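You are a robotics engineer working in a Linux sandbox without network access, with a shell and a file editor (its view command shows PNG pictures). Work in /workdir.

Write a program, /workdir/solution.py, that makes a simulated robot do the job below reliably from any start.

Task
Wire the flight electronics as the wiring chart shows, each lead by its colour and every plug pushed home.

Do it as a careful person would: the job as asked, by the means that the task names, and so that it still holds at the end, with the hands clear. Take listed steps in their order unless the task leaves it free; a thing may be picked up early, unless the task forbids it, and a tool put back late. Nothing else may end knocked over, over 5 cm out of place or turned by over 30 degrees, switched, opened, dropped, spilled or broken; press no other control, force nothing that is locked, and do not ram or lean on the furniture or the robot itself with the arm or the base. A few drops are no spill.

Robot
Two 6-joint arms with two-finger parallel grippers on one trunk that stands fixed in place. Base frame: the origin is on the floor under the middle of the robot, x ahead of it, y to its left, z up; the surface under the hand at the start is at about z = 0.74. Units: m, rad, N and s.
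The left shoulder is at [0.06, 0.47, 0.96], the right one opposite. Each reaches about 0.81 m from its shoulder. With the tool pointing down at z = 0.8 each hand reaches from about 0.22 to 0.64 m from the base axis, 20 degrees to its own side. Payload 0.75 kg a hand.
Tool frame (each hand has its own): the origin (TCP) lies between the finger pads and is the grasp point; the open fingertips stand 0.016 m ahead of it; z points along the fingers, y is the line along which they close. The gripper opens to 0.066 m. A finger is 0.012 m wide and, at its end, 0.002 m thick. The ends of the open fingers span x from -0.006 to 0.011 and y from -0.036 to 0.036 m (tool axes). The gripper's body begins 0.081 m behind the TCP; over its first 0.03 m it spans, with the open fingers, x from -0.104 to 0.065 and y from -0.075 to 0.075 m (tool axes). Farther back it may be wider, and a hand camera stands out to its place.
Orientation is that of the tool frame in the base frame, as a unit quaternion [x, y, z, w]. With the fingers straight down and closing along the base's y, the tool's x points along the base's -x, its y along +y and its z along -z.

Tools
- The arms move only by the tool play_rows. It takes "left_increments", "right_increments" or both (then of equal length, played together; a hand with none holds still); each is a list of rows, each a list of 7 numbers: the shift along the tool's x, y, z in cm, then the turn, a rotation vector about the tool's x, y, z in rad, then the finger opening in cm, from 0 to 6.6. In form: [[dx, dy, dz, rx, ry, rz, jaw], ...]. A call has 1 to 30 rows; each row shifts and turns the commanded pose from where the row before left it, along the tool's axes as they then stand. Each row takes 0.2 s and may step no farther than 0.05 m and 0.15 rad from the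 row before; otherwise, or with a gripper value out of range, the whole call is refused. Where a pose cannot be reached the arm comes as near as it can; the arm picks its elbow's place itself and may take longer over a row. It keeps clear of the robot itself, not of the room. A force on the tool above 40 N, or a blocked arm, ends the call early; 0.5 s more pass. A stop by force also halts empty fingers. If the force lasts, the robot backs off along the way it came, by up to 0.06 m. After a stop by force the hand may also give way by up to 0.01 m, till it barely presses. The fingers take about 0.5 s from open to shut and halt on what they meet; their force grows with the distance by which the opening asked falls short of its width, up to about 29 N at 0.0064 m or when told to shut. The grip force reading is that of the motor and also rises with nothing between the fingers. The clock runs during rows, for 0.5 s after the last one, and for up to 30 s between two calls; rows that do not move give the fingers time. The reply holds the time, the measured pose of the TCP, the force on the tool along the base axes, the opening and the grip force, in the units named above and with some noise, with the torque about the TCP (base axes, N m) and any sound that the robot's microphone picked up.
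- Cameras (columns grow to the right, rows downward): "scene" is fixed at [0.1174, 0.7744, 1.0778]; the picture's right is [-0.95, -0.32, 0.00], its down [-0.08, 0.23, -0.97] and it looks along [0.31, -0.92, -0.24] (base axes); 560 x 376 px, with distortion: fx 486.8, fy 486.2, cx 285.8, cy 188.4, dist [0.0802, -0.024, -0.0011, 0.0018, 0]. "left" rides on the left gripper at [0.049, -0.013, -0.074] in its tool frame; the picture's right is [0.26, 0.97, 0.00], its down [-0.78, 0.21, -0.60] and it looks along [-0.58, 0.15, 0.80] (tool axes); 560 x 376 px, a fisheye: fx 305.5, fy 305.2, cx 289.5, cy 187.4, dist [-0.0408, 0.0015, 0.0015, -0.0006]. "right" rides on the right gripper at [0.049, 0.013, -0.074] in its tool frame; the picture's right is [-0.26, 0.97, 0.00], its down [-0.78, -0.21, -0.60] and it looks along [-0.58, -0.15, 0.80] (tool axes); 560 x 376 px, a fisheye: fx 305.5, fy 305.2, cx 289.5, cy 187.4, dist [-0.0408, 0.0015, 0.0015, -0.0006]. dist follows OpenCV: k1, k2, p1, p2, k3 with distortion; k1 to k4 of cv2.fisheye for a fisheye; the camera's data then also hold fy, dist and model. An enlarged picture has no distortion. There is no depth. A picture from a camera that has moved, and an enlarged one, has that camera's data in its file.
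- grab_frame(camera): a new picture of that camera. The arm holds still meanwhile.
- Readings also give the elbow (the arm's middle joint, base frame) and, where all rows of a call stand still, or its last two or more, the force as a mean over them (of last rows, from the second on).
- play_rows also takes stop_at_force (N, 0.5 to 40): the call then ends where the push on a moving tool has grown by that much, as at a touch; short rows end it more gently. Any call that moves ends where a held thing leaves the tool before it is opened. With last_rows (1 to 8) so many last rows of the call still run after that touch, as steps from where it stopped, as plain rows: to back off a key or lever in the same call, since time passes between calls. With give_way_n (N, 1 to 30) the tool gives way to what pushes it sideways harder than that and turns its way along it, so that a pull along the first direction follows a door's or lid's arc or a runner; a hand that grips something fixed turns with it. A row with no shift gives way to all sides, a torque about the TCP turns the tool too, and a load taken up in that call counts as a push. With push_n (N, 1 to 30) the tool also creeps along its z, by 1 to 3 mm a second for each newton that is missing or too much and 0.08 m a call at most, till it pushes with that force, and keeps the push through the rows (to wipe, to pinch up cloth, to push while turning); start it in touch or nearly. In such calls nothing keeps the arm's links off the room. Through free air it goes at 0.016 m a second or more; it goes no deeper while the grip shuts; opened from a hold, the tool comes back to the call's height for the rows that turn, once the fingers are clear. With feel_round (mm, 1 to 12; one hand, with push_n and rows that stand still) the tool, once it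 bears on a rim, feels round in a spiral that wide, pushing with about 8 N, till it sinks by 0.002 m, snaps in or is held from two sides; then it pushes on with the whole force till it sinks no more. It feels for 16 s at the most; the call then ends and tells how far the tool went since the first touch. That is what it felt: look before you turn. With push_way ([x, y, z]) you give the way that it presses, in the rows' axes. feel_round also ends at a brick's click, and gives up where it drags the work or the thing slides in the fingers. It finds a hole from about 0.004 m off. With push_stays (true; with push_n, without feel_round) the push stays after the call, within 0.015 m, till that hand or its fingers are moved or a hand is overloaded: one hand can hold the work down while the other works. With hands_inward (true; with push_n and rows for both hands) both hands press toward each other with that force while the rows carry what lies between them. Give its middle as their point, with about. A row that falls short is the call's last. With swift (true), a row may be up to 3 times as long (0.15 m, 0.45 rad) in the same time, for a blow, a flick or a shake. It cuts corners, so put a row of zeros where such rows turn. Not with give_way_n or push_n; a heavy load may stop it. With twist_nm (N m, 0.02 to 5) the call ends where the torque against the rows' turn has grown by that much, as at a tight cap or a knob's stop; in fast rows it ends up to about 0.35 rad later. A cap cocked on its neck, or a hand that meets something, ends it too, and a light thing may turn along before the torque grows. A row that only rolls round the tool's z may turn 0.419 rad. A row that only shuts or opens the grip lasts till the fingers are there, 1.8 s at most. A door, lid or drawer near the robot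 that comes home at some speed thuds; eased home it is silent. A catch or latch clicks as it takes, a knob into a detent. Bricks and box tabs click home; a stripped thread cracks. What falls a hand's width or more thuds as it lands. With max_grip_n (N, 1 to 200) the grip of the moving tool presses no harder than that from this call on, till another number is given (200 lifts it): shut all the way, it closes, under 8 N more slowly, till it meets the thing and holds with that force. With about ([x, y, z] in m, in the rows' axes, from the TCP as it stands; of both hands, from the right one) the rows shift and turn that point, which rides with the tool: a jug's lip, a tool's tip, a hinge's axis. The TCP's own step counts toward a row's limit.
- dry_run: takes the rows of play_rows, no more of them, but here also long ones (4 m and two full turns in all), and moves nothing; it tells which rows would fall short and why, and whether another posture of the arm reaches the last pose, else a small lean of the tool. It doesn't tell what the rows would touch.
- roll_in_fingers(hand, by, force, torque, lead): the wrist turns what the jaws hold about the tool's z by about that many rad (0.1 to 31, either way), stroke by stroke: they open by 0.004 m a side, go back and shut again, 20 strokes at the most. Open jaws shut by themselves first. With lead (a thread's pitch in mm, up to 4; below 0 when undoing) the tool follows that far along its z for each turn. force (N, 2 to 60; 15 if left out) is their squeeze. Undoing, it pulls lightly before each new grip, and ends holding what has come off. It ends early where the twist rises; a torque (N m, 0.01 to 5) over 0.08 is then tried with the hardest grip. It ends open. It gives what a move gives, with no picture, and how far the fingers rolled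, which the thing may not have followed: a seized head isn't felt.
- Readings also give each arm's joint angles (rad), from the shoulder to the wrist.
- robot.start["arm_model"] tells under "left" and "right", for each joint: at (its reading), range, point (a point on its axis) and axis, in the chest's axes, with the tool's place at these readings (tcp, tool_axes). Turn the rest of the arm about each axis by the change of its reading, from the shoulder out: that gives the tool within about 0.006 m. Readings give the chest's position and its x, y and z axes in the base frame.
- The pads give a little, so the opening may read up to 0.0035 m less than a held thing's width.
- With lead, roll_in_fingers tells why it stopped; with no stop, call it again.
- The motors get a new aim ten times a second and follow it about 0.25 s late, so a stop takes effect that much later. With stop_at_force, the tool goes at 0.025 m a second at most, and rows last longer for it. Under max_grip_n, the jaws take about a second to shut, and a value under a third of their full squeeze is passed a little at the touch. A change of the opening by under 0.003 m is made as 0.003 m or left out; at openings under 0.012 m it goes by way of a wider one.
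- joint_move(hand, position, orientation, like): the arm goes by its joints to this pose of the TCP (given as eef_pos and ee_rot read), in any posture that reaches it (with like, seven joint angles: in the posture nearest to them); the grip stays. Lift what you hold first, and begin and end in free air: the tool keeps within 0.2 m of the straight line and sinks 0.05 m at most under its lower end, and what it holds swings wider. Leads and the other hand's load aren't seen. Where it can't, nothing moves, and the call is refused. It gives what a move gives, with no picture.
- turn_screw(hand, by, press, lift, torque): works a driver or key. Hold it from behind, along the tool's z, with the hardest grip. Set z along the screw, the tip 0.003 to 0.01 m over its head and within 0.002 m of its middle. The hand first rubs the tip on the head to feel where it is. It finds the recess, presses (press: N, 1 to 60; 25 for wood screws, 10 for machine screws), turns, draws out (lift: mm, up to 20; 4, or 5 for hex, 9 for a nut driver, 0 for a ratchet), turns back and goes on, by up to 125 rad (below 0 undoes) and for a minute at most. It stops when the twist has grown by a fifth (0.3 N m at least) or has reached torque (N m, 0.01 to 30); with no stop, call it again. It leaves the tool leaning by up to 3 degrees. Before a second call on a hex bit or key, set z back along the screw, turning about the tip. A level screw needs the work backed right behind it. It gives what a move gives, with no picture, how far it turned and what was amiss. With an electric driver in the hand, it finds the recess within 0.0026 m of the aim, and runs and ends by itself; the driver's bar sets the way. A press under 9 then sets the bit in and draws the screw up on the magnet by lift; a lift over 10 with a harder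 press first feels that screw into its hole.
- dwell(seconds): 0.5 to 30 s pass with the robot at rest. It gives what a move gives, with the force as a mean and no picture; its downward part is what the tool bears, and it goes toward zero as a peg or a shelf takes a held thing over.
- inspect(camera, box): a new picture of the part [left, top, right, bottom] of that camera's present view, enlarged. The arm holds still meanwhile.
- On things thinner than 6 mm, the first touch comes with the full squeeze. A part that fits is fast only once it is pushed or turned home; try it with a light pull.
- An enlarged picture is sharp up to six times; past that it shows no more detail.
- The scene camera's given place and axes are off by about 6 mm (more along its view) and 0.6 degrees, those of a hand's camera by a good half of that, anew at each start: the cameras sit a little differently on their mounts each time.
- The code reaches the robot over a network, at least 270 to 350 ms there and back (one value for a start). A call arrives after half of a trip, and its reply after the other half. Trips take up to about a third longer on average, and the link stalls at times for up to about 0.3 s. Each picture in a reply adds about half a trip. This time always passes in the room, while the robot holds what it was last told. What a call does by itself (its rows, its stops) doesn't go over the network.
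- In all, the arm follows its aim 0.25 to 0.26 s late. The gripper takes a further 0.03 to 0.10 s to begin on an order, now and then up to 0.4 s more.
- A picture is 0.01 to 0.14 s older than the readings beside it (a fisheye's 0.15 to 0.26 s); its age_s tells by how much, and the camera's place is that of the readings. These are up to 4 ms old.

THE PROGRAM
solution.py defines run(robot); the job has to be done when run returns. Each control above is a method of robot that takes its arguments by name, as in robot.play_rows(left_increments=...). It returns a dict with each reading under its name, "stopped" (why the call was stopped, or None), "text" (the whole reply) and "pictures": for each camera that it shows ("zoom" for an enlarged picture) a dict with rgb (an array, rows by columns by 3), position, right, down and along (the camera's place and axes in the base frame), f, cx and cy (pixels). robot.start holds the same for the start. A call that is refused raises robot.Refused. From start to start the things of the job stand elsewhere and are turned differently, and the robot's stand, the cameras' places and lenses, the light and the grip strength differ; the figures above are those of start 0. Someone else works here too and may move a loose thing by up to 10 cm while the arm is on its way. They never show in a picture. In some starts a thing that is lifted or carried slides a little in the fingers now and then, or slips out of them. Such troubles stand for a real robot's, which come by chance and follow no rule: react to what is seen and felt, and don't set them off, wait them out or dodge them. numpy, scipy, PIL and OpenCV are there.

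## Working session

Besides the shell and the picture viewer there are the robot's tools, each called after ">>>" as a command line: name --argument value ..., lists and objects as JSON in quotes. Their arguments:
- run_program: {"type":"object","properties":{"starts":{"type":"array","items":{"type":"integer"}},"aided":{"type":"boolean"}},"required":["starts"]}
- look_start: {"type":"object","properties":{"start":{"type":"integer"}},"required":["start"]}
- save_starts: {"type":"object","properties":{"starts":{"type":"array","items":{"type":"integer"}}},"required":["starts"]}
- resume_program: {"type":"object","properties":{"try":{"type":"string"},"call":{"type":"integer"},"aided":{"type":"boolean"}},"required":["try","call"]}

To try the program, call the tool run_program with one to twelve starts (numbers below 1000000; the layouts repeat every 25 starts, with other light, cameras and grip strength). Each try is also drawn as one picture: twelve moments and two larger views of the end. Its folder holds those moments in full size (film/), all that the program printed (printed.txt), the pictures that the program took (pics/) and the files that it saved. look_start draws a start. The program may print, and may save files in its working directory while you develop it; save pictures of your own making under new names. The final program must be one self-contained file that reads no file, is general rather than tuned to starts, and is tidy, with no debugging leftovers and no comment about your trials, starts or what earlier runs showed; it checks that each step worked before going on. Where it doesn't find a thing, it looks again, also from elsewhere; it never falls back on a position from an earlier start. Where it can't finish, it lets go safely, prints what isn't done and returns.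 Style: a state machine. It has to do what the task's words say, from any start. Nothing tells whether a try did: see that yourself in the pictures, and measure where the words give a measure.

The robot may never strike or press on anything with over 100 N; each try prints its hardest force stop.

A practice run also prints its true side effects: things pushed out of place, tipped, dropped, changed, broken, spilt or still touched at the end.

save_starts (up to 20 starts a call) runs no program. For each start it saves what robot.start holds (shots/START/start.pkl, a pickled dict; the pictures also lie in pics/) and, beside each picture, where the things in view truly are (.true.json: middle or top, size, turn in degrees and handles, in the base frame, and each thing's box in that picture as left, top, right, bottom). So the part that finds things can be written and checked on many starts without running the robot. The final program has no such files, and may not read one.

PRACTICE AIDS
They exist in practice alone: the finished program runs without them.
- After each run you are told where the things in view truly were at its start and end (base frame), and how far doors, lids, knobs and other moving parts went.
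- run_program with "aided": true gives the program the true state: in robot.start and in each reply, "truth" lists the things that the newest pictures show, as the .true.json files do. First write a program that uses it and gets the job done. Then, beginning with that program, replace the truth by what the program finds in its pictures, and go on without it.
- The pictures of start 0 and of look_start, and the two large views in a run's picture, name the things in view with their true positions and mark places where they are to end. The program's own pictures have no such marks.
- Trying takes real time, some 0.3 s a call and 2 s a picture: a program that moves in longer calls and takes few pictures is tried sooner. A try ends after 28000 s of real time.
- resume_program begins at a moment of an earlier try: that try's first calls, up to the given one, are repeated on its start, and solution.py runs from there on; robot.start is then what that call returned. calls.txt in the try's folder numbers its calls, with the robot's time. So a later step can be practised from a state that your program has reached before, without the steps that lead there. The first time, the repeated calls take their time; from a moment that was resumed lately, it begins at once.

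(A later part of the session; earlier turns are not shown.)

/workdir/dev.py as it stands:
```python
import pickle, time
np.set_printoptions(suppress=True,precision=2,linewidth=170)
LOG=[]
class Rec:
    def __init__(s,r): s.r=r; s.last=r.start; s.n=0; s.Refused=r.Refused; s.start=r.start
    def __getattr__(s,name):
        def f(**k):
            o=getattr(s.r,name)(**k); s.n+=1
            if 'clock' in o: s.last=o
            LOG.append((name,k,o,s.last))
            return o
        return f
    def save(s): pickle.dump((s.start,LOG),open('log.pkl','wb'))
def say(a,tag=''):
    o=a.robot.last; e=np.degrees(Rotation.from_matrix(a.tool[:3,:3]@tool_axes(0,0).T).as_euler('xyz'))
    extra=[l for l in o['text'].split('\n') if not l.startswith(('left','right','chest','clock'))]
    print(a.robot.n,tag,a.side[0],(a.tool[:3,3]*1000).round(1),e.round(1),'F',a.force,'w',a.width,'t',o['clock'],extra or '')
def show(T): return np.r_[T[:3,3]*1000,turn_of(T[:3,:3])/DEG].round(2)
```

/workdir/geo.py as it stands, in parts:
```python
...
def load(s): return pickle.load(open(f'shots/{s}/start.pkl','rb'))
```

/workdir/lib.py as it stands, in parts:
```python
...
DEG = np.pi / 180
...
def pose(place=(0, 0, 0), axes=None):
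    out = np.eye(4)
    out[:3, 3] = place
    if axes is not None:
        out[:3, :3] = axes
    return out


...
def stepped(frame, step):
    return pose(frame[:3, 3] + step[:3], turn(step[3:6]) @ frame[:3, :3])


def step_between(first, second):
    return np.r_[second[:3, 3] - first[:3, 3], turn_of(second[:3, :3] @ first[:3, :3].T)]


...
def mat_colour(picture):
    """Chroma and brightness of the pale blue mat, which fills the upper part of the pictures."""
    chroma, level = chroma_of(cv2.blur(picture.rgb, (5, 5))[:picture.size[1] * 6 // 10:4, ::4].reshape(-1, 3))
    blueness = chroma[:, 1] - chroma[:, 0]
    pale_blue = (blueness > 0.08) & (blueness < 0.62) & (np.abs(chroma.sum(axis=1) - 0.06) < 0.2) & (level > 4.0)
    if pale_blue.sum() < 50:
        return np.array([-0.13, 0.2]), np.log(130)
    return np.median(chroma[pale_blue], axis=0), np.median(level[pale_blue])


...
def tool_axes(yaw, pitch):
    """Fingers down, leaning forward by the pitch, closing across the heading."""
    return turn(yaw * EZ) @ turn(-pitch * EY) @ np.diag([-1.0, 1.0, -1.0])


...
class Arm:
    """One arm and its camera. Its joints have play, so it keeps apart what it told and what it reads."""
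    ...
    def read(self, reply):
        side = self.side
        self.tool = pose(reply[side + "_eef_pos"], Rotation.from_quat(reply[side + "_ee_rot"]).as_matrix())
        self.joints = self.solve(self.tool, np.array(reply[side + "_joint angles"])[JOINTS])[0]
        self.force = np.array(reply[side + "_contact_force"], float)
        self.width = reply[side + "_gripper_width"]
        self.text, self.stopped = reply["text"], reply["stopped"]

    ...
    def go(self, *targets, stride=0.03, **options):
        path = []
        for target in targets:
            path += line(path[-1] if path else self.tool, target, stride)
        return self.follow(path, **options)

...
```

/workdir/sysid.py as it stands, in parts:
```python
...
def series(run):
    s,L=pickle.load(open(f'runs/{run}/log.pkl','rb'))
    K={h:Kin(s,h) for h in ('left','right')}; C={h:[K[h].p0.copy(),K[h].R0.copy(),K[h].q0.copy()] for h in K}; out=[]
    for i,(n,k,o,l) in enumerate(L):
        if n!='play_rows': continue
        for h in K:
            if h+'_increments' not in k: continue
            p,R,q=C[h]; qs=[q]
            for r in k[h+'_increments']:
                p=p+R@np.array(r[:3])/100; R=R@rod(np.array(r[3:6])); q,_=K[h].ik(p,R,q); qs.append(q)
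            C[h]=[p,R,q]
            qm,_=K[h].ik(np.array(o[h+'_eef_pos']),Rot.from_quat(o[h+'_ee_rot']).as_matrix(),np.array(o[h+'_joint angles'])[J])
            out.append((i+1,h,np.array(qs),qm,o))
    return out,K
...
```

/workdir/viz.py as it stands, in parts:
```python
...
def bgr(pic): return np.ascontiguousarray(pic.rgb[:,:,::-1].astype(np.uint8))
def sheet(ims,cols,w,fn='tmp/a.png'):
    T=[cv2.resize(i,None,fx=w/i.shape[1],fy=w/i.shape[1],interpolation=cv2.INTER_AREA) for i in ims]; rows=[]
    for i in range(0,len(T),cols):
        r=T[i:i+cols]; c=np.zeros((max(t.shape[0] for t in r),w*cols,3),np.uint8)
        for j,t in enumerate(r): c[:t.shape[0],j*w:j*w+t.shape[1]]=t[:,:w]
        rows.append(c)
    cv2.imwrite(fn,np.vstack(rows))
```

```bash
cd /workdir; sed -e "s/'stops so far[^']*',\? \?//" -e 's/the commanded pose is now the measured one/CMD=MEAS/' -e 's/(the readings are from after the stop)//' -e 's/  */ /g' runs/011_start0/printed.txt | cut -c1-260 | head -132
```

```text
===== green RANGE FINDER DATA
1 hover l [443.3 123.9 786.3] [ -0.2 -28. 3.5] F [ 0.8 -2.7 4.1] w 0.0351 t 3.1 
 fix [ 2.2 -1.3 4.9 2.6 0.2 0.8] {'NDER DATA': 0.06, 'UNIT DATA': 0.98, 'TER RANGE': 0.02, 'PUTER GPS': 0.01, 'TER POWER': 0.09}
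plug [-52.04 140.25 7.64 0.22 1.54 2.82] 0.9711538461538461
4 down l [440.4 119.8 762.5] [ -0. -30.5 2.7] F [ 1. -1.6 4.3] w 0.0351 t 5.8 
5 grip l [440.9 119.8 762.3] [ -0.2 -30.8 3.1] F [ 0.6 -2.6 2.8] w 0.0093 t 7.3 
6 before l [449.3 218.9 791.7] [ -1.3 -32.3 1.3] F [ 6.9 -6.6 -6.3] w 0.0093 t 10.2 
 fix [ 1.7 -0.4 0.7 0.9 0.1 0.2] {'NDER DATA': 0.61}
 held [ -14.1 0.1 24.29 -0.55 -150.93 0.35] 0.64 tip [-27.72 0.93 5.27 -0.92 -2.32 1.22]
8 gap10 l [467.9 217.9 785.4] [ 0.5 -30. -1.4] F [-6.9 6.1 3.1] w 0.0093 t 12.4 
 fix [ 2. -0.7 -0.9 0.4 0.1 0.2] {'NDER DATA': 0.62}
 held [ -14.03 0.15 24.14 -0.87 -150.91 -0.27] 0.61 tip [-9.15 -0.75 -3.04 0.2 -0.5 -0.39]
10 gap 0.006 [-5.87 -1.58 0.36 0.08 -0.03 0.05] l [471.3 216.8 789.1] [ 0.4 -29.5 -0.9] F [-0.9 1. -6.3] w 0.0093 t 14.3 
11 gap 0.004 [-4.4 -0.85 -1.01 -0.5 0.08 0.02] l [472.8 217.7 787.8] [ -0.3 -29.4 -0.6] F [-7.5 4.7 3.2] w 0.0093 t 15.6 
12 gap 0.003 [-2.81 1.31 -0.1 0.45 0.08 0.03] l [474.4 219.6 788.7] [ 0.8 -29.4 -1.2] F [-6.6 6.2 3.5] w 0.0093 t 16.6 
13 gap 0.0025 [-2.31 0.38 0.2 -0.03 0.08 0.5 ] l [474.9 218.5 789. ] [ 0.2 -29.4 -0.4] F [-7.9 5.2 3.3] w 0.0093 t 17.6 
14 gap 0.002 [-2.77 -1.7 -0.84 -0.24 -0.03 -0.51] l [474.4 217.1 787.9] [ -0. -29.5 -1.3] F [ 3. -3.9 2. ] w 0.0093 t 18.6 
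 fix [ 1.9 -0.4 -1.2 0.2 0. 0.3] {'NDER DATA': 0.57}
 held [ -13.72 -0.12 23.72 0.34 -150.67 1.62] 0.62 tip [-3.21 -1.87 -0.6 1.46 0.05 -1.13]
16 feel [14.33 -1.51 -2.79 1.8 2.6 -3.8 ] l [492.7 218.9 787.3] [ 0.3 -27. -4.1] F [-1.7 0.7 -0.8] w 0.0096 t 32.8 ['the left tool went since the first touch: [0.0163, -0.0004, 0.0049]', 'stopped in row 2 (left hand): it sank and bears again, or is held from t
 fix [ 2. -1.8 -1. 0.1 0.6 -0.1] {'NDER DATA': 0.54}
 held [ -17.75 4.92 34.31 -13.06 -146.9 7. ] 0.18 tip [ 22.92 5.17 -10.71 3.37 5.63 7.55]
18 step 0 [ 22.64 4.82 -10.81 3.43 5.62 7.33] l [492.4 218.7 787.2] [ 0.3 -26.9 -4.3] F [-6.6 4.5 2.3] w 0.0096 t 34.3 
19 step 1 [ 23.26 4.72 -10.49 3.57 5.6 7.26] l [493. 218.6 787.5] [ 0.5 -26.9 -4.5] F [-10. 6.9 3.1] w 0.0096 t 35.3 
20 step 2 [ 23.41 3.82 -11.27 3.58 5.71 7.25] l [493.2 217.7 786.8] [ 0.5 -26.8 -4.5] F [-13.6 7.8 4.8] w 0.0096 t 36.4 
21 step 3 [ 23.89 2.64 -11.64 3.77 5.8 7.06] l [493.7 216.6 786.5] [ 0.7 -26.7 -4.8] F [-15.6 7.2 3.7] w 0.0096 t 37.5 
22 step 4 [ 24.6 2.11 -11.95 3.69 5.81 6.92] l [494.4 216.2 786.2] [ 0.6 -26.7 -4.8] F [-15.3 6.4 4.3] w 0.0096 t 38.5 
23 step 5 [ 27.22 0.24 -11.85 3.72 5.8 6.81] l [497. 214.4 786.3] [ 0.6 -26.7 -5. ] F [-14.6 8.3 3.8] w 0.0096 t 39.6 
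24 step 6 [ 28.32 -0.05 -10.85 3.72 5.8 6.81] l [498.1 214.1 787.3] [ 0.6 -26.7 -5. ] F [-14.3 7.4 3.6] w 0.0096 t 40.6 
25 step 7 [ 30.35 -1.29 -11.44 3.79 5.79 6.59] l [500.1 213. 786.7] [ 0.7 -26.7 -5.2] F [-13.4 6.7 3.3] w 0.0096 t 41.8 
26 step 8 [ 30.9 -1.68 -12.62 3.8 5.9 6.59] l [500.7 212.6 785.6] [ 0.6 -26.6 -5.2] F [-15. 6.8 4.2] w 0.0096 t 42.8 
27 step 9 [ 31. -1.81 -13.2 3.93 6.14 6.61] l [500.9 212.4 785.2] [ 0.8 -26.3 -5.2] F [-20. 9.8 6.3] w 0.0096 t 43.8 
28 step 10 [ 31.14 -1.66 -13.53 4.04 6.47 6.75] l [501.2 212.4 785.1] [ 0.8 -26. -5.1] F [-23.9 11.3 9.3] w 0.0096 t 44.9 
29 step 11 [ 31.08 -1.66 -13.64 4.05 6.61 6.75] l [501.2 212.4 785.1] [ 0.8 -25.9 -5.1] F [-26.2 12.3 11.3] w 0.0096 t 45.9 
30 step 12 [ 31.23 -1.85 -13.59 4.25 6.7 6.92] l [501.4 212. 785.2] [ 1. -25.8 -5.1] F [-31.2 14.5 13.9] w 0.0096 t 47.0 
31 step 13 [ 30.62 -1.47 -14.02 4.57 6.9 7.11] l [500.9 212.1 784.9] [ 1.4 -25.5 -5. ] F [ 3.7 -1.9 0.5] w 0.0096 t 48.2 ['stopped in row 1 (left hand): the force on the tool passed its limit at 40 N ; CMD=MEAS']
 fix [ 2.7 -0.7 -1.4 0.2 0.1 -0.8] {'NDER DATA': 0.36}
 held [ -14.69 4.34 14.92 -15.55 -158.58 9.07] 0.27 tip [20.32 -1.34 4.26 4.21 -5.1 8.43]
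33 open l [499.3 210. 784.9] [ 1.3 -25.2 -5.3] F [-2.2 1.3 -0.3] w 0.0278 t 50.2 []
34 up l [477.5 212.6 848.3] [ 1.2 -25.3 -5. ] F [ 9.6 -6.3 -4.9] w 0.0278 t 52.0 []
 fix [ 1.3 0.4 1.6 0.7 -0.7 0.3] {'NDER DATA': 1.0}
seated [0. 0. 0. 0. 0. 0.] 0.0
===== red POWER MODULE 5 V
37 hover r [ 418. -212.1 786.6] [ 0.4 -26.1 6.9] F [1.6 2.5 3.5] w 0.0351 t 58.1 []
 fix [ 0.4 1.6 -1.6 -1.1 1.1 -0.5] {'PUTER GPS': 0.0, 'TER POWER': 0.0, 'UTER LINK': 0.0, 'ODULE 5 V': 0.47, 'DULE 12 V': 0.99, 'DIO POWER': 0.1, 'ADIO LINK': 0.0, 'DIO VIDEO': 0.0, 'ERA VIDEO': 0.64}
plug [ -69.04 -195.67 6.07 -0.03 0.05 6.98] 0.9320388349514563
40 down r [ 422.8 -221.1 760.3] [ 0.4 -26.8 5.7] F [1.2 2.4 2.7] w 0.0351 t 61.0 []
41 grip r [ 421.6 -221.7 759. ] [ 0.4 -26.3 5.8] F [-1.7 -1.2 1.9] w 0.0104 t 62.4 []
42 before r [ 452.3 -161.2 788.1] [ 0.2 -26.2 -1. ] F [-7. -7.7 2.8] w 0.0104 t 65.1 []
 fix [ 1.1 2.8 -3.1 -2.3 0.6 0.2] {'ODULE 5 V': 0.78, 'DULE 12 V': 0.04}
 held [ -13.25 2.18 15.23 0.88 -153.54 0.77] 0.35 tip [-31.14 0.99 8.52 0.79 -2.13 -0.96]
44 gap10 r [ 474.5 -162.5 780.3] [ -0.5 -23.7 0.1] F [-8.9 -7.7 2. ] w 0.0104 t 67.5 []
 fix [ 2.1 1.8 -3. -2.1 0.3 0.1] {'ODULE 5 V': 0.74, 'DULE 12 V': 0.02}
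 held [ -12.06 2.53 14.11 0.63 -151.41 0.06] 0.43 tip [-9.99 -1.03 -0.77 -0.57 2.83 -0.3 ]
46 gap 0.006 [-7.16 -0.19 -0.07 -0.13 -0.34 -0.08] r [ 477.1 -161.8 779.5] [ -0. -26.8 0.1] F [ 8.8 9.1 -7.1] w 0.0104 t 69.5 []
47 gap 0.004 [-3.62 -0.13 0.26 -0.01 0.24 0.42] r [ 480.7 -162. 780.1] [ 0.1 -26.2 0.6] F [-8.9 -8.7 2.9] w 0.0104 t 70.7 []
 fix [ 1.4 3. -2.9 -2.3 0. 0.3] {'ODULE 5 V': 0.83, 'DULE 12 V': 0.02}
 held [ -10.37 2.51 14.07 1.46 -147.26 -0.22] 0.49 tip [-5.81 0.25 -0.72 -0.11 4.24 -0.64]
49 feel [ 0.1 1.6 -2.62 -1.82 7.96 -0.26] r [ 487. -160.7 779.9] [ -1.6 -22.5 1.7] F [-3.2 -3.2 0.9] w 0.0107 t 83.0 ['the right tool went since the first touch: [0.0062, -0.0007, 0.0]', 'stopped in row 2 (right hand): it sank and bears again, or is held from 
 fix [ 1.7 2.4 -2.7 -2.2 -0.3 -0. ] {'ODULE 5 V': 0.89, 'DULE 12 V': 0.0}
 held [ -11.54 2.23 13.05 1.27 -156.49 -1.34] 0.52 tip [ 0.96 0.18 0.2 -2.94 -1.14 -0.24]
51 step 0 [ 0.86 0.14 0.4 -2.92 -1.14 -0.35] r [ 486.9 -160.7 780.1] [ -1.6 -22.5 1.6] F [-8.3 -8.4 0.2] w 0.0107 t 84.6 []
52 step 1 [ 0.84 0.23 0.25 -2.92 -0.8 -0.34] r [ 486.9 -160.6 780.1] [ -1.6 -22.1 1.6] F [-11.6 -8.6 2.5] w 0.0107 t 85.6 []
53 step 2 [ 0.92 0.35 0.14 -3.13 -0.55 -0.5 ] r [ 487. -160.4 780.1] [ -1.8 -21.9 1.5] F [-15.6 -12.6 4.2] w 0.0107 t 86.6 []
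54 step 3 [ 0.91 0.53 0.04 -3.25 -0.33 -0.51] r [ 487. -160.2 780.1] [ -1.9 -21.7 1.5] F [-19. -13.2 7.7] w 0.0107 t 87.7 []
55 step 4 [ 1. 1.01 -0.61 -3.36 -0.22 -0.53] r [ 487.1 -159.7 779.5] [ -2. -21.5 1.6] F [-20.4 -15.1 9. ] w 0.0107 t 88.7 []
56 step 5 [ 1.39 0.84 -1.86 -3.46 -0.11 -0.67] r [ 487.5 -159.8 778.3] [ -2.1 -21.4 1.5] F [-21.5 -15.5 9.5] w 0.0107 t 89.8 []
57 step 6 [ 1.38 1.02 -3.02 -3.57 0.02 -0.69] r [ 487.5 -159.6 777.2] [ -2.3 -21.3 1.5] F [-23.7 -15.8 9.1] w 0.0107 t 90.8 []
58 step 7 [ 1.76 1.17 -4.22 -3.55 0.25 -0.8 ] r [ 487.9 -159.4 776.1] [ -2.2 -21.1 1.3] F [-24.5 -17.2 9.3] w 0.0107 t 91.9 []
59 step 8 [ 2.55 1.16 -5.68 -3.67 0.36 -0.82] r [ 488.7 -159.4 774.7] [ -2.4 -21. 1.4] F [-26.5 -18.4 8.9] w 0.0107 t 92.9 []
60 step 9 [ 3.14 1.24 -6.47 -3.74 0.59 -1.06] r [ 489.3 -159.2 774. ] [ -2.4 -20.7 1.1] F [-27.6 -18.8 8.2] w 0.0107 t 93.9 []
61 step 10 [ 3.32 1.09 -7.08 -3.77 0.83 -0.94] r [ 489.5 -159.4 773.5] [ -2.4 -20.5 1.3] F [-27.8 -18.8 7.9] w 0.0107 t 95.0 []
62 step 11 [ 4.91 1.33 -9.43 -3.86 0.95 -1.08] r [ 491.1 -159.1 771.2] [ -2.5 -20.4 1.2] F [-29.2 -18.1 7.9] w 0.011 t 96.0 []
63 step 12 [ 5.19 1.38 -9.78 -3.88 1.06 -0.96] r [ 491.4 -159.1 770.9] [ -2.6 -20.3 1.3] F [-30.6 -18.9 7.8] w 0.0107 t 97.1 []
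64 step 13 [ 6.99 1.22 -11.23 -3.98 1.17 -1.09] r [ 493.2 -159.2 769.5] [ -2.7 -20.1 1.2] F [-30.8 -19.4 7.3] w 0.011 t 98.1 []
65 step 14 [ 8.66 1.12 -13.65 -4.02 1.41 -0.87] r [ 494.9 -159.4 767.2] [ -2.7 -19.9 1.4] F [-29. -18.6 3.5] w 0.0107 t 99.1 []
66 step 15 [ 9.44 1.23 -14.55 -4.27 1.63 -0.79] r [ 495.7 -159.3 766.4] [ -2.9 -19.7 1.6] F [-31.1 -18.9 4.2] w 0.0107 t 100.2 []
 fix [ 1.7 1.4 -2.9 -2.6 -0.5 0.1] {'ODULE 5 V': 0.99, 'DULE 12 V': 0.0}
 held [ -11.3 2.2 8.2 2.4 -170.98 -1.24] 0.19 tip [ 7.42 0.08 -7.84 -4.03 -13.19 -1.24]
68 open r [ 501.3 -155.9 770.3] [ -2.1 -20.5 1.6] F [-22.8 -13.4 0.5] w 0.0284 t 102.2 []
69 up r [ 494.2 -160.8 839.8] [ -2. -22. 1.8] F [10.3 8.4 -4.1] w 0.0278 t 104.0 []
 fix [ 2.1 0.4 -3. -2.6 -0.1 -0.3] {'ODULE 5 V': 1.0, 'DULE 12 V': 0.9}
seated [0. 0. 0. 0. 0. 0.] 0.0
===== yellow FLIGHT COMPUTER LINK
71 hover r [421. -69.9 785.4] [ 0.4 -27.8 18.2] F [0.3 2.2 4.3] w 0.0348 t 106.8 []
 fix [ 0.5 1.2 -4. -2.1 0.9 -0.5] {'UNIT DATA': 0.0, 'TER RANGE': 0.02, 'PUTER GPS': 0.48, 'TER POWER': 0.95, 'UTER LINK': 0.68, 'ODULE 5 V': 0.0, 'DULE 12 V': 0.0, 'DIO POWER': 0.28}
plug [-67.01 -50.13 6.72 0.07 -0.49 18.2 ] 0.9716981132075472
74 down r [426.4 -79.7 761.3] [ 0.8 -27.9 16.5] F [1.1 2.5 4.1] w 0.0348 t 109.5 []
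75 grip r [426.8 -80.2 760.8] [ 0.7 -28.1 16.5] F [ 0.9 -0.9 4.6] w 0.0159 t 111.1 []
76 before r [449. -84.9 789.8] [ 0.8 -27.1 -1.2] F [-6.4 -8.7 1.8] w 0.0159 t 113.3 []
 fix [ 1.5 0.9 -1.9 -1.9 0.9 0.3] {'TER POWER': 0.01, 'UTER LINK': 0.84}
 held [ -11.57 1.98 21.64 0.02 -149.84 -0.75] 0.82 tip [-29.85 1.38 4.33 0.31 0.99 -0.39]
78 gap10 r [469.1 -87. 785.9] [ 0.5 -28.2 -0.5] F [-8.4 -9.4 2.9] w 0.0159 t 115.8 []
 fix [ 1.5 1.4 -2.2 -2.1 0.7 0.4] {'TER POWER': 0.01, 'UTER LINK': 0.84}
 held [ -11.75 2.04 21.54 -0.25 -150.98 -0.23] 0.72 tip [-9.27 -0.2 1.56 0.32 -1.51 0.3 ]
80 gap 0.006 [-6.71 -1.04 -0.85 -0.07 0.02 -0.03] r [471.9 -87.6 784.4] [ 0. -26.7 -0.6] F [ -9.2 -10. 2.5] w 0.0159 t 117.5 []
81 gap 0.004 [-4. -0.19 -0.65 -0.04 0.02 -0.14] r [474.6 -86.7 784.6] [ 0.1 -26.7 -0.7] F [-8.6 -9.6 1.9] w 0.0159 t 118.8 []
82 gap 0.003 [-2.91 0.47 0.15 -0.07 0.02 -0.03] r [475.7 -86.1 785.4] [ 0. -26.7 -0.6] F [ -7.9 -10.2 2.9] w 0.0159 t 119.8 []
83 gap 0.0025 [-3.34 -1.16 -1.89 -0.18 0.24 -0.06] r [475.3 -87.7 783.5] [ -0.1 -26.5 -0.6] F [ 9.3 10.9 -6.1] w 0.0159 t 120.8 []
84 gap 0.002 [-0.37 0.67 1.49 0.32 -0.2 -0.17] r [478.2 -85.9 786.6] [ 0.5 -26.9 -0.9] F [-0.7 -1.2 -5.2] w 0.0162 t 122.1 []
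 fix [ 1.6 1.4 -1.5 -2. 0.4 0.1] {'TER POWER': 0.01, 'UTER LINK': 0.84}
 held [ -11.06 2.06 21.72 -0.18 -148.58 -0.39] 0.69 tip [-1.1 0.18 0.78 -0.07 2.48 -0.36]
86 feel [ 3.89 1.45 2.18 -0.63 4.93 -0.97] r [483.7 -84.2 789.4] [ -0.2 -24.5 -1.2] F [-6.9 -9.1 -1. ] w 0.0159 t 129.0 ['the right tool went since the first touch: [0.0052, 0.0002, -0.0004]', 'stopped in row 2 (right hand): it sank and bears again, or is held
 fix [ 2.7 1.3 -0.8 -1.4 -0.1 0.4] {'TER POWER': 0.03, 'UTER LINK': 0.83}
 held [ -9.79 1.97 22.37 0.78 -144.56 -0.1 ] 0.69 tip [ 3.24 0.25 -0.14 -0.03 9.52 -2.19]
88 step 0 [ 3.2 0.3 -0.12 0. 9.66 -2.3 ] r [483.7 -84.1 789.5] [ -0.2 -24.4 -1.4] F [ -9.4 -11. 0. ] w 0.0159 t 130.6 []
89 step 1 [ 3.21 0.4 -0.39 -0.16 9.99 -2.58] r [483.8 -83.8 789.4] [ -0.4 -24. -1.6] F [-13.5 -13.4 2.2] w 0.0159 t 131.7 []
90 step 2 [ 3.17 0.46 -0.45 -0.27 10.1 -2.62] r [483.8 -83.7 789.4] [ -0.5 -23.9 -1.5] F [-15.7 -15.3 4.6] w 0.0159 t 132.7 []
91 step 3 [ 3.3 0.61 -0.69 -0.31 10.35 -2.87] r [484. -83.4 789.3] [ -0.6 -23.7 -1.8] F [-19.3 -18.2 6.8] w 0.0159 t 133.7 []
92 step 4 [ 3.34 0.72 -0.8 -0.39 10.57 -3.01] r [484.1 -83.2 789.3] [ -0.7 -23.4 -1.9] F [-21.8 -19. 6.4] w 0.0159 t 134.9 []
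93 step 5 [ 3.34 0.82 -0.8 -0.39 10.57 -3.01] r [484.1 -83.1 789.3] [ -0.7 -23.4 -1.9] F [-21. -19.3 8.3] w 0.0159 t 135.9 []
94 step 6 [ 3.37 0.87 -1.22 -0.58 10.8 -3.19] r [484.2 -82.9 789. ] [ -0.9 -23.2 -1.9] F [-24.2 -22.9 10.3] w 0.0159 t 136.9 []
95 step 7 [ 3.4 1.04 -1.85 -0.84 11.04 -3.15] r [484.3 -82.7 788.5] [ -1.2 -23. -1.8] F [-27.6 -23.5 11. ] w 0.0159 t 138.1 []
96 step 8 [ 3.76 1.29 -3.31 -0.8 11.15 -3.26] r [484.7 -82.4 787.1] [ -1.1 -22.9 -1.9] F [-27.5 -22.5 10.4] w 0.0159 t 139.1 []
97 step 9 [ 5.63 1.24 -3.97 -0.77 11.27 -3.37] r [486.6 -82.4 786.5] [ -1.1 -22.8 -2. ] F [-28.4 -25. 9.8] w 0.0162 t 140.1 []
98 step 10 [ 5.79 0.94 -4.33 -0.78 11.38 -3.73] r [486.8 -82.5 786.2] [ -1.2 -22.6 -2.3] F [2.6 3.9 1.7] w 0.0159 t 141.4 ['stopped in row 1 (right hand): the force on the tool passed its limit at 40 N ; CMD=MEAS']
 fix [ 2.6 1.2 -1.8 -2. -0.4 0.3] {'TER POWER': 0.01, 'UTER LINK': 0.79}
 held [ -10.84 1.75 19.81 2.16 -152.7 1.26] 0.64 tip [ 6.23 -0.21 -0.05 -0.14 2.71 -4.66]
100 open r [487.1 -82.8 786.4] [ -1.3 -22.8 -2.3] F [0.5 0.9 0.7] w 0.0281 t 143.8 []
101 up r [463.2 -83.3 848.5] [ -1.5 -22.1 -2. ] F [10.6 11.8 -4.1] w 0.0281 t 145.7 []
 fix [ 2. -2. -3.1 -2.9 0.7 0.4] {'TER POWER': 0.83, 'UTER LINK': 0.95, 'ODULE 5 V': 0.38}
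seated [-5.19 0.66 0.25 0.22 -0.61 -3.05] 0.963302752293578
===== white SURVEY CAMERA VIDEO
103 hover r [ 444. -331. 787.1] [ 0.5 -15.2 18.3] F [1.9 1.4 4.2] w 0.0351 t 149.4 []
 fix [ 1.8 -1.8 -0.1 -0.2 -0.2 -1.2] {'ODULE 5 V': 0.0, 'DULE 12 V': 0.03, 'DIO POWER': 0.65, 'ADIO LINK': 0.98, 'DIO VIDEO': 0.23, 'ERA VIDEO': 0.05}
plug [ -48.51 -314.18 7.09 0.24 -0.84 18.74] 0.9649122807017544
106 down r [ 444.1 -335.1 761.5] [ 1.5 -17.5 17.6] F [2.8 1.3 3.9] w 0.0351 t 152.1 []
107 grip r [ 444. -335.5 760.9] [ 1.6 -17.6 17.5] F [3. 1. 4.2] w 0.018 t 153.5 []
108 before r [ 453.5 -446.7 786.3] [ 1.7 -16.8 -1.5] F [-5.9 0. 3.5] w 0.018 t 156.6 []
 fix [ 1. -1.8 -1.6 -1.1 -0.1 -1.1] {'ERA VIDEO': 0.99}
 held [ -13.61 1.58 19.03 1.55 -165.04 0.24] 0.58 tip [-29.98 3.5 -0.56 0.75 -2.71 -1.33]
110 gap10 r [ 473.6 -452.3 784.5] [ 0. -13.8 0.7] F [-8.6 0.2 1.7] w 0.018 t 158.9 []
```

```bash
cd /workdir && cat > showlog.py <<'EOF'
import sys,pickle,cv2,numpy as np,glob
# showlog.py run cols size call...
run=glob.glob('runs/%s*'%sys.argv[1])[0]; cols,size=int(sys.argv[2]),int(sys.argv[3])
s,L=pickle.load(open(run+'/log.pkl','rb')); T=[]
for c in map(int,sys.argv[4:]):
    o=L[c-1][2]
    if not o.get('pictures'): print('no picture at',c); continue
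    p=list(o['pictures'].values())[-1]; im=np.ascontiguousarray(p['rgb'][::-1,::-1,::-1]); f=size/im.shape[1]
    im=cv2.resize(im,None,fx=f,fy=f,interpolation=cv2.INTER_AREA if f<1 else cv2.INTER_CUBIC); cv2.putText(im,str(c),(3,16),0,0.6,(0,255,255),2); T.append(im)
rows=[]
for i in range(0,len(T),cols):
    r=T[i:i+cols]; c=np.zeros((max(t.shape[0] for t in r),size*cols,3),np.uint8)
    for j,t in enumerate(r): c[:t.shape[0],j*size:j*size+t.shape[1]]=t[:,:size]
    rows.append(c)
cv2.imwrite('tmp/a.png',np.vstack(rows))
EOF
python showlog.py 011 4 390 7 15 17 32 43 48 50 67 85 87 99 102
```

```text
(no output)
```

View /workdir/tmp/a.png

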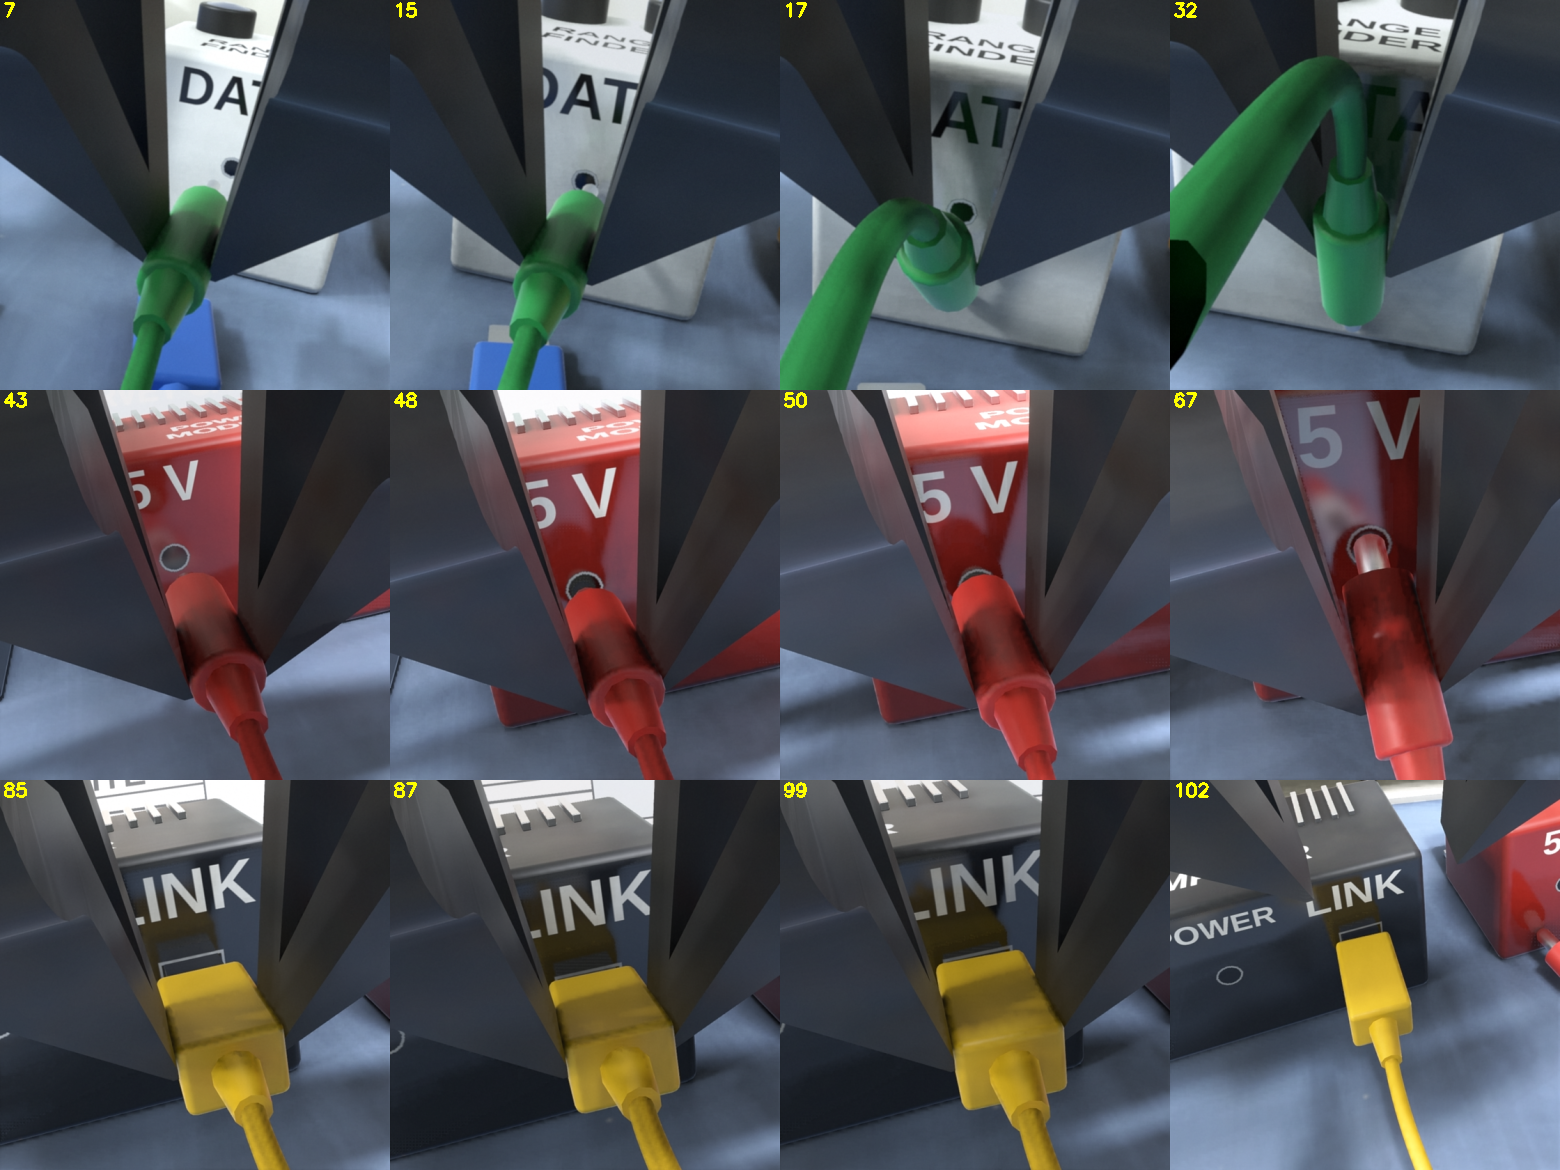

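```bash
cd /workdir
cat > ex3.py <<'EOF'
def experiment(r):
    a=Arm(r,'right'); a.jaw=0.012
    def rep(tag,ref):
        d=step_between(ref,a.tool)*1000; print(r.n,tag,d.round(1),'q',((a.joints-q0)*1000).round(1),'F',a.force,[l for l in r.last['text'].split('\n') if not l.startswith(('left','right','chest','clock','stops so'))] or '',r.last['clock'])
    def raw(rows,**k): a.read(r.play_rows(right_increments=[[float(v) for v in x]+[1.2] for x in rows],**k))
    def bx(d): return list(a.tool[:3,:3].T@np.array(d)*100)+[0,0,0]
    T=pose([0.40,-0.10,0.84],tool_axes(0,28*DEG))
    a.go(T); a.go(stepped(T,[0.02,0,0,0,0,0]),stride=0.005); ref=a.tool; q0=a.joints
    for k in range(10): raw([[1e-4,0,0,0,0,0]]); rep('tiny',ref)
    raw([bx([0.002,0,0])]*3); ref=a.tool; q0=a.joints
    for k in range(5): raw([[1e-4,0,0,0,0,0]]*20); rep('tiny20',ref)
    raw([bx([0.002,0,0])]*3); ref=a.tool; q0=a.joints
    for k in range(5): raw([[1e-4,0,0,0,0,0]]+[[0]*6]*2); rep('tiny+0',ref)
    for k in range(4): raw([[1e-9,0,0,0,0,0]]); rep('1e-9',ref)
    raw([bx([0.002,0,0])]*3); ref=a.tool; q0=a.joints
    for k in range(12): raw([bx([0.001,0,0])]); rep('1mm',ref)
    ref=a.tool; q0=a.joints
    for k in range(8): raw([bx([0.001,0,0])],stop_at_force=35); rep('1mm slow',ref)
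    for n in (1,1,3):
        raw([bx([-0.03,0,0])]*3); raw([bx([0.004,0,0])]*3); ref=a.tool; q0=a.joints
        raw([[0]*6]*n,push_n=3,push_way=bx([0.01,0,0])[:3]); rep('creep%d'%n,ref)
        raw([[0]*6]); rep('after',ref)
    for k in range(6):
        P=stepped(T,[0.002*k,0,0,0,0,0])
        try: a.read(r.joint_move(hand='right',position=P[:3,3].tolist(),orientation=Rotation.from_matrix(P[:3,:3]).as_quat().tolist())); rep('jm',P)
        except r.Refused as e: print(e)
def run(robot):
    r=Rec(robot)
    try: experiment(r)
    finally: r.save()
EOF
cat lib.py dev.py ex3.py > solution.py
```

```text
(no output)
```

>>> run_program --starts '[0]'

```text
start 0: the program ran to its end; ended at 98 s after 67 calls; force stops 0; side effects: none; picture: runs/012_start0/film.png
truly, at the start (base frame, m): green lead middle [0.327, 0.09, 0.742]; green plug middle [0.448, 0.123, 0.745], turned -87.0 degrees; green plug middle [0.451, 0.067, 0.745], turned -87.0 degrees; blue lead middle [0.343, 0.218, 0.742]; blue plug middle [0.452, 0.275, 0.745], turned -75.0 degrees; blue plug middle [0.466, 0.221, 0.745], turned -75.0 degrees; red lead middle [0.303, -0.2, 0.742]; red plug middle [0.419, -0.157, 0.746], turned -83.0 degrees; red plug middle [0.426, -0.213, 0.746], turned -83.0 degrees; yellow lead middle [0.306, -0.08, 0.742]; yellow plug middle [0.414, -0.016, 0.746], turned -72.0 degrees; yellow plug middle [0.431, -0.069, 0.746], turned -72.0 degrees; orange lead middle [0.288, -0.428, 0.742]; orange plug middle [0.401, -0.378, 0.746], turned -79.0 degrees; orange plug middle [0.412, -0.433, 0.746], turned -79.0 degrees; white lead middle [0.325, -0.344, 0.742]
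truly, at the end (base frame, m): green lead middle [0.327, 0.09, 0.742]; green plug middle [0.448, 0.123, 0.745], turned -87.0 degrees; green plug middle [0.451, 0.067, 0.745], turned -87.0 degrees; blue lead middle [0.343, 0.218, 0.742]; blue plug middle [0.452, 0.275, 0.745], turned -75.0 degrees; blue plug middle [0.466, 0.221, 0.745], turned -75.0 degrees; red lead middle [0.303, -0.2, 0.742]; red plug middle [0.419, -0.157, 0.746], turned -83.0 degrees; red plug middle [0.426, -0.213, 0.746], turned -83.0 degrees; yellow lead middle [0.306, -0.08, 0.742]; yellow plug middle [0.414, -0.016, 0.746], turned -72.0 degrees; yellow plug middle [0.431, -0.069, 0.746], turned -72.0 degrees; orange lead middle [0.288, -0.428, 0.742]; orange plug middle [0.401, -0.378, 0.746], turned -79.0 degrees; orange plug middle [0.412, -0.433, 0.746], turned -79.0 degrees; white lead middle [0.325, -0.344, 0.742]
.4 -27.3] F [-6.6 -9.6  1.1]  64.4
39 1mm [10.8 -1.6 -0.6 -1.5  2.4 -2.4] q [-20.2  17.9 -31.7  14.4   5.7 -31.7] F [-7.9 -9.9  1. ]  65.5
40 1mm [11.7 -0.5 -0.9  0.5  0.  -1.9] q [-20.   21.3 -35.9  12.3   3.9 -29.9] F [-7.9 -9.2  1.8]  66.5
41 1mm [12.2  0.2 -0.8  0.5  2.4 -1.9] q [-20.6  24.  -42.1  17.7   7.5 -35.6] F [ -8.6 -11.    1.3]  67.6
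42 1mm slow [ 0.7 -0.3  0.   0.   0.   0. ] q [-1.5  0.6 -1.1  0.6 -0.2 -2. ] F [-7.3 -9.9  1.6]  68.6
43 1mm slow [ 1.4 -0.7 -0.2 -1.9 -0.  -0.5] q [-2.7  2.2 -3.3  0.3  1.6 -3.5] F [-6.8 -9.1  0.5]  69.7
44 1mm slow [ 2.8 -0.9  0.5  0.   0.   0. ] q [-5.8  2.2 -6.   3.4  0.7 -8.9] F [-8.  -9.7  1. ]  70.7
45 1mm slow [ 3.2 -1.4  0.5  0.   0.   0. ] q [ -7.1   1.8  -5.3   3.6  -0.1 -10. ] F [-5.9 -9.5  1.3]  71.7
46 1mm slow [ 4.9 -1.5 -0.1 -1.5  0.  -2.4] q [ -9.3   6.8 -12.3   4.    2.9 -11.6] F [-7.4 -9.9  1.3]  72.7
47 1mm slow [ 5.6 -0.9  0.5  0.   0.   0. ] q [-10.3   7.3 -15.6   6.9   2.5 -16.9] F [-7.5 -9.1  1. ]  73.7
48 1mm slow [ 7.1 -0.7  0.  -0.5 -0.   1.9] q [-12.6  11.2 -20.8   8.4   2.3 -22.5] F [-8.1 -9.1  0.9]  74.8
49 1mm slow [ 8.  -0.4  0.5 -0.5 -0.   1.9] q [-13.6  12.7 -25.5  10.4   4.6 -26. ] F [-6.  -8.3  2.2]  75.8
52 creep1 [ 2.3  0.   1.2  3.9 -0.5  1. ] q [-5.3 -0.9 -3.1  3.  -3.1 -7.5] F [-5.  -6.9  1.4]  79.8
53 after [ 2.4  0.2  1.3  3.9 -0.5  1. ] q [-5.2 -0.6 -4.2  3.5 -2.5 -8. ] F [-5.1 -5.6  1.9]  80.9
56 creep1 [1.1 0.5 0.7 3.9 0.  1. ] q [-2.8 -1.1 -1.1  0.8 -3.4 -3. ] F [-2.9 -4.8 -0.9]  84.7
57 after [1.4 0.7 0.9 3.4 0.  2.9] q [-3.4 -1.  -2.2  1.3 -3.5 -6.3] F [-2.6 -3.9 -1.9]  85.8
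60 creep3 [ 7.3 -2.1  0.3 -4.4  1.9  0.9] q [-20.3  -0.6  -1.2   1.2  -5.2 -22.4] F [-1.4 -0.1 -3.6]  90.1
61 after [ 7.3 -1.8  0.5 -4.4  0.   1. ] q [-19.3  -0.1  -2.1  -0.9  -3.9 -20.2] F [-0.7 -0.1 -3.3]  91.2
62 jm [ -2.4  -7.2  -7.3 -20.4  12.3  -9.2] q [-388.2  151.2 -268.9   82.8  -68.8 -451. ] F [-4.6 -7.4  1.8]  92.7
63 jm [ -4.2  -5.5  -6.8 -19.9  12.3  -2.9] q [-387.2  152.7 -273.8   85.6  -68.9 -458.8] F [-6.3 -7.9  2.6]  93.7
64 jm [ -4.8  -4.8  -7.5 -18.4  12.3  -0.5] q [-389.6  156.6 -278.1   86.6  -72.  -463.3] F [-6.  -7.6  3.5]  94.8
65 jm [ -4.1  -4.3  -6.7 -16.5   9.9   0. ] q [-393.6  159.1 -285.    86.8  -72.5 -468.3] F [-5.1 -7.4  2. ]  95.8
66 jm [ -4.1  -4.3  -6.8 -16.5   9.9   0. ] q [-397.4  162.2 -290.5   88.5  -72.3 -473.8] F [-6.5 -8.5  2.5]  96.8
67 jm [ -4.2  -3.7  -7.2 -16.5   9.9   0. ] q [-400.1  167.2 -297.9   90.3  -71.5 -478.5] F [ -6.  -10.    2.5]  97.8
```

```bash
cd /workdir && sed -e 's/  */ /g' runs/012_start0/printed.txt | cut -c1-200 | head -48
```

```text
3 tiny [ 0. 1. -0.2 1.5 -0. 2.4] q [ 0.7 1.5 -2. 1. -1.7 -1.8] F [-5.3 -7.1 3.7] 5.8
4 tiny [ 0.1 1.1 -0.1 3.4 0. 2.9] q [ 0.1 0.9 -1.2 1.7 -3.9 -2.2] F [-4.6 -5.7 1.5] 6.8
5 tiny [ 0.2 1.2 -0.1 3.4 0. 2.9] q [ 0.1 1.3 -1.9 1.9 -3.7 -2.5] F [-4.2 -5.6 2.2] 7.9
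6 tiny [ 0.3 1.4 -0.1 3.4 0. 2.9] q [ 0.1 1.9 -3. 2.2 -3.2 -2.8] F [-4.8 -5.1 2.4] 8.9
7 tiny [0.4 1.5 0. 3.4 0. 2.9] q [ 0.1 2.1 -3.8 2.5 -2.8 -3.3] F [-4.3 -4.4 2.9] 10.0
8 tiny [0.5 1.7 0.2 5.8 0. 1.5] q [-0.2 1.7 -3.8 3.3 -3.9 -1.9] F [-3.8 -4.5 1.6] 11.0
9 tiny [0.6 1.8 0.2 5.8 0. 1.5] q [-0.3 2. -4.5 3.5 -3.7 -2.2] F [-3.4 -4. 1.9] 12.1
10 tiny [0.6 1.8 0.2 5.8 0. 1.5] q [-0.3 2. -4.5 3.5 -3.7 -2.2] F [-4.3 -4.1 1.5] 13.1
11 tiny [0.7 1.9 0.1 5.8 0. 1.5] q [-0.3 2.6 -5.2 3.6 -3.7 -2.3] F [-3.2 -3.8 1.7] 14.1
12 tiny [0.8 2. 0.1 5.8 0. 1.5] q [-0.4 3. -5.9 3.7 -3.4 -2.6] F [-3.1 -3.8 1.2] 15.2
14 tiny20 [0.9 0.7 0.5 1.9 0. 0.5] q [-1.2 1.3 -4.3 2.7 0.2 -3.6] F [-4.4 -5.8 2.1] 21.4
15 tiny20 [1.4 1.1 0.7 1.9 0. 0.5] q [-1.5 2.6 -7.6 3.9 1.6 -5.5] F [-4.4 -4.9 1.3] 26.2
16 tiny20 [1.6 1.3 0.6 1.9 0. 0.5] q [-1.6 3.6 -9. 4.1 1.9 -5.9] F [-3.6 -4.7 1.3] 31.0
17 tiny20 [1.8 1.4 0.4 1.9 0. 0.5] q [-1.8 4.5 -9.9 4.2 1.8 -6.1] F [-2.7 -2.7 0.7] 35.8
18 tiny20 [1.9 1.5 0.3 1.9 0. 0.5] q [ -1.9 5.1 -10.5 4.2 1.9 -6.3] F [-0.9 -1.1 1.9] 40.7
20 tiny+0 [0.2 0.2 0.1 0. 0. 0. ] q [-0.1 0.6 -1.5 0.5 0.7 -0.8] F [-6.8 -8.6 1.9] 43.6
21 tiny+0 [0.4 0.4 0.2 0. 0. 0. ] q [-0.2 1.2 -3. 1.1 1.4 -1.6] F [-5.6 -7.8 0.6] 45.0
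22 tiny+0 [0.5 0.5 0.3 0. 0. 0. ] q [-0.2 1.4 -3.8 1.4 1.9 -2.1] F [-5. -6.1 1.1] 46.5
23 tiny+0 [ 0.7 0.6 0.3 0.5 0. -1.9] q [-0.3 2.2 -5.2 1.6 2.9 -0.6] F [-4.6 -6.5 1.6] 47.9
24 tiny+0 [ 0.8 0.7 0.3 0.5 0. -1.9] q [-0.3 2.6 -6. 1.8 3.2 -0.9] F [-4.5 -5.9 2.2] 49.4
25 1e-9 [ 0.9 0.8 0.3 0.5 0. -1.9] q [-0.4 3. -6.7 2. 3.4 -1.2] F [-4.4 -5.4 1.3] 50.4
26 1e-9 [ 1. 0.8 0.3 0.5 0. -1.9] q [-0.5 3.2 -7. 2.1 3.5 -1.5] F [-4. -4.7 1. ] 51.5
27 1e-9 [ 1. 0.9 0.3 0.5 0. -1.9] q [-0.4 3.4 -7.4 2.2 3.7 -1.5] F [-3.3 -5.2 1.1] 52.6
28 1e-9 [ 1.1 0.9 0.3 0.5 0. -1.9] q [-0.6 3.6 -7.7 2.3 3.7 -1.8] F [-4. -5. 1.3] 53.6
30 1mm [ 0.9 -0.4 0.1 0. 0. 0. ] q [-2. 0.5 -1.3 0.9 -0.2 -2.7] F [-7.6 -9.6 1.2] 56.1
31 1mm [ 1.5 0.1 -0.2 0. 0. 0. ] q [-2.4 3.2 -5.1 1.6 0.5 -4. ] F [ -7.2 -10.2 0.5] 57.1
32 1mm [ 3. -0.1 -0.5 0. 0. 0. ] q [-5.2 5.9 -8.9 2.8 0.2 -7.7] F [-7.1 -9.7 1.6] 58.1
33 1mm [ 4.1 -0.6 -0.8 -1.5 0.5 -2.4] q [ -7.2 8.3 -12.5 3.5 2.7 -8.9] F [-7.2 -9.3 1. ] 59.3
34 1mm [ 5.5 0.1 -0.2 0.5 0.5 -1.9] q [ -9.1 10.4 -18.7 7. 3.5 -14.2] F [-7.3 -9.6 1.6] 60.3
35 1mm [ 6.4 -0.9 -0.3 -1.5 0.5 -2.4] q [-11.4 10.8 -19. 6.7 4.3 -16.4] F [-7.6 -9.2 1.8] 61.3
36 1mm [ 8.2 -0.5 -0.4 0.5 2.4 -1.9] q [-15. 14.5 -26.1 12.9 4.4 -24.8] F [-7.8 -9.2 0.7] 62.4
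37 1mm [ 8.3 -0.4 -0.3 0.5 0. -1.9] q [-14.3 14.4 -25.4 9.1 3.4 -21.2] F [-7.2 -8.8 1.3] 63.4
38 1mm [ 9.2 -1. -0.5 -1.5 2.4 -2.4] q [-16.8 16.2 -28.9 13. 6.4 -27.3] F [-6.6 -9.6 1.1] 64.4
39 1mm [10.8 -1.6 -0.6 -1.5 2.4 -2.4] q [-20.2 17.9 -31.7 14.4 5.7 -31.7] F [-7.9 -9.9 1. ] 65.5
40 1mm [11.7 -0.5 -0.9 0.5 0. -1.9] q [-20. 21.3 -35.9 12.3 3.9 -29.9] F [-7.9 -9.2 1.8] 66.5
41 1mm [12.2 0.2 -0.8 0.5 2.4 -1.9] q [-20.6 24. -42.1 17.7 7.5 -35.6] F [ -8.6 -11. 1.3] 67.6
42 1mm slow [ 0.7 -0.3 0. 0. 0. 0. ] q [-1.5 0.6 -1.1 0.6 -0.2 -2. ] F [-7.3 -9.9 1.6] 68.6
43 1mm slow [ 1.4 -0.7 -0.2 -1.9 -0. -0.5] q [-2.7 2.2 -3.3 0.3 1.6 -3.5] F [-6.8 -9.1 0.5] 69.7
44 1mm slow [ 2.8 -0.9 0.5 0. 0. 0. ] q [-5.8 2.2 -6. 3.4 0.7 -8.9] F [-8. -9.7 1. ] 70.7
45 1mm slow [ 3.2 -1.4 0.5 0. 0. 0. ] q [ -7.1 1.8 -5.3 3.6 -0.1 -10. ] F [-5.9 -9.5 1.3] 71.7
46 1mm slow [ 4.9 -1.5 -0.1 -1.5 0. -2.4] q [ -9.3 6.8 -12.3 4. 2.9 -11.6] F [-7.4 -9.9 1.3] 72.7
47 1mm slow [ 5.6 -0.9 0.5 0. 0. 0. ] q [-10.3 7.3 -15.6 6.9 2.5 -16.9] F [-7.5 -9.1 1. ] 73.7
48 1mm slow [ 7.1 -0.7 0. -0.5 -0. 1.9] q [-12.6 11.2 -20.8 8.4 2.3 -22.5] F [-8.1 -9.1 0.9] 74.8
49 1mm slow [ 8. -0.4 0.5 -0.5 -0. 1.9] q [-13.6 12.7 -25.5 10.4 4.6 -26. ] F [-6. -8.3 2.2] 75.8
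52 creep1 [ 2.3 0. 1.2 3.9 -0.5 1. ] q [-5.3 -0.9 -3.1 3. -3.1 -7.5] F [-5. -6.9 1.4] 79.8
53 after [ 2.4 0.2 1.3 3.9 -0.5 1. ] q [-5.2 -0.6 -4.2 3.5 -2.5 -8. ] F [-5.1 -5.6 1.9] 80.9
56 creep1 [1.1 0.5 0.7 3.9 0. 1. ] q [-2.8 -1.1 -1.1 0.8 -3.4 -3. ] F [-2.9 -4.8 -0.9] 84.7
57 after [1.4 0.7 0.9 3.4 0. 2.9] q [-3.4 -1. -2.2 1.3 -3.5 -6.3] F [-2.6 -3.9 -1.9] 85.8
```

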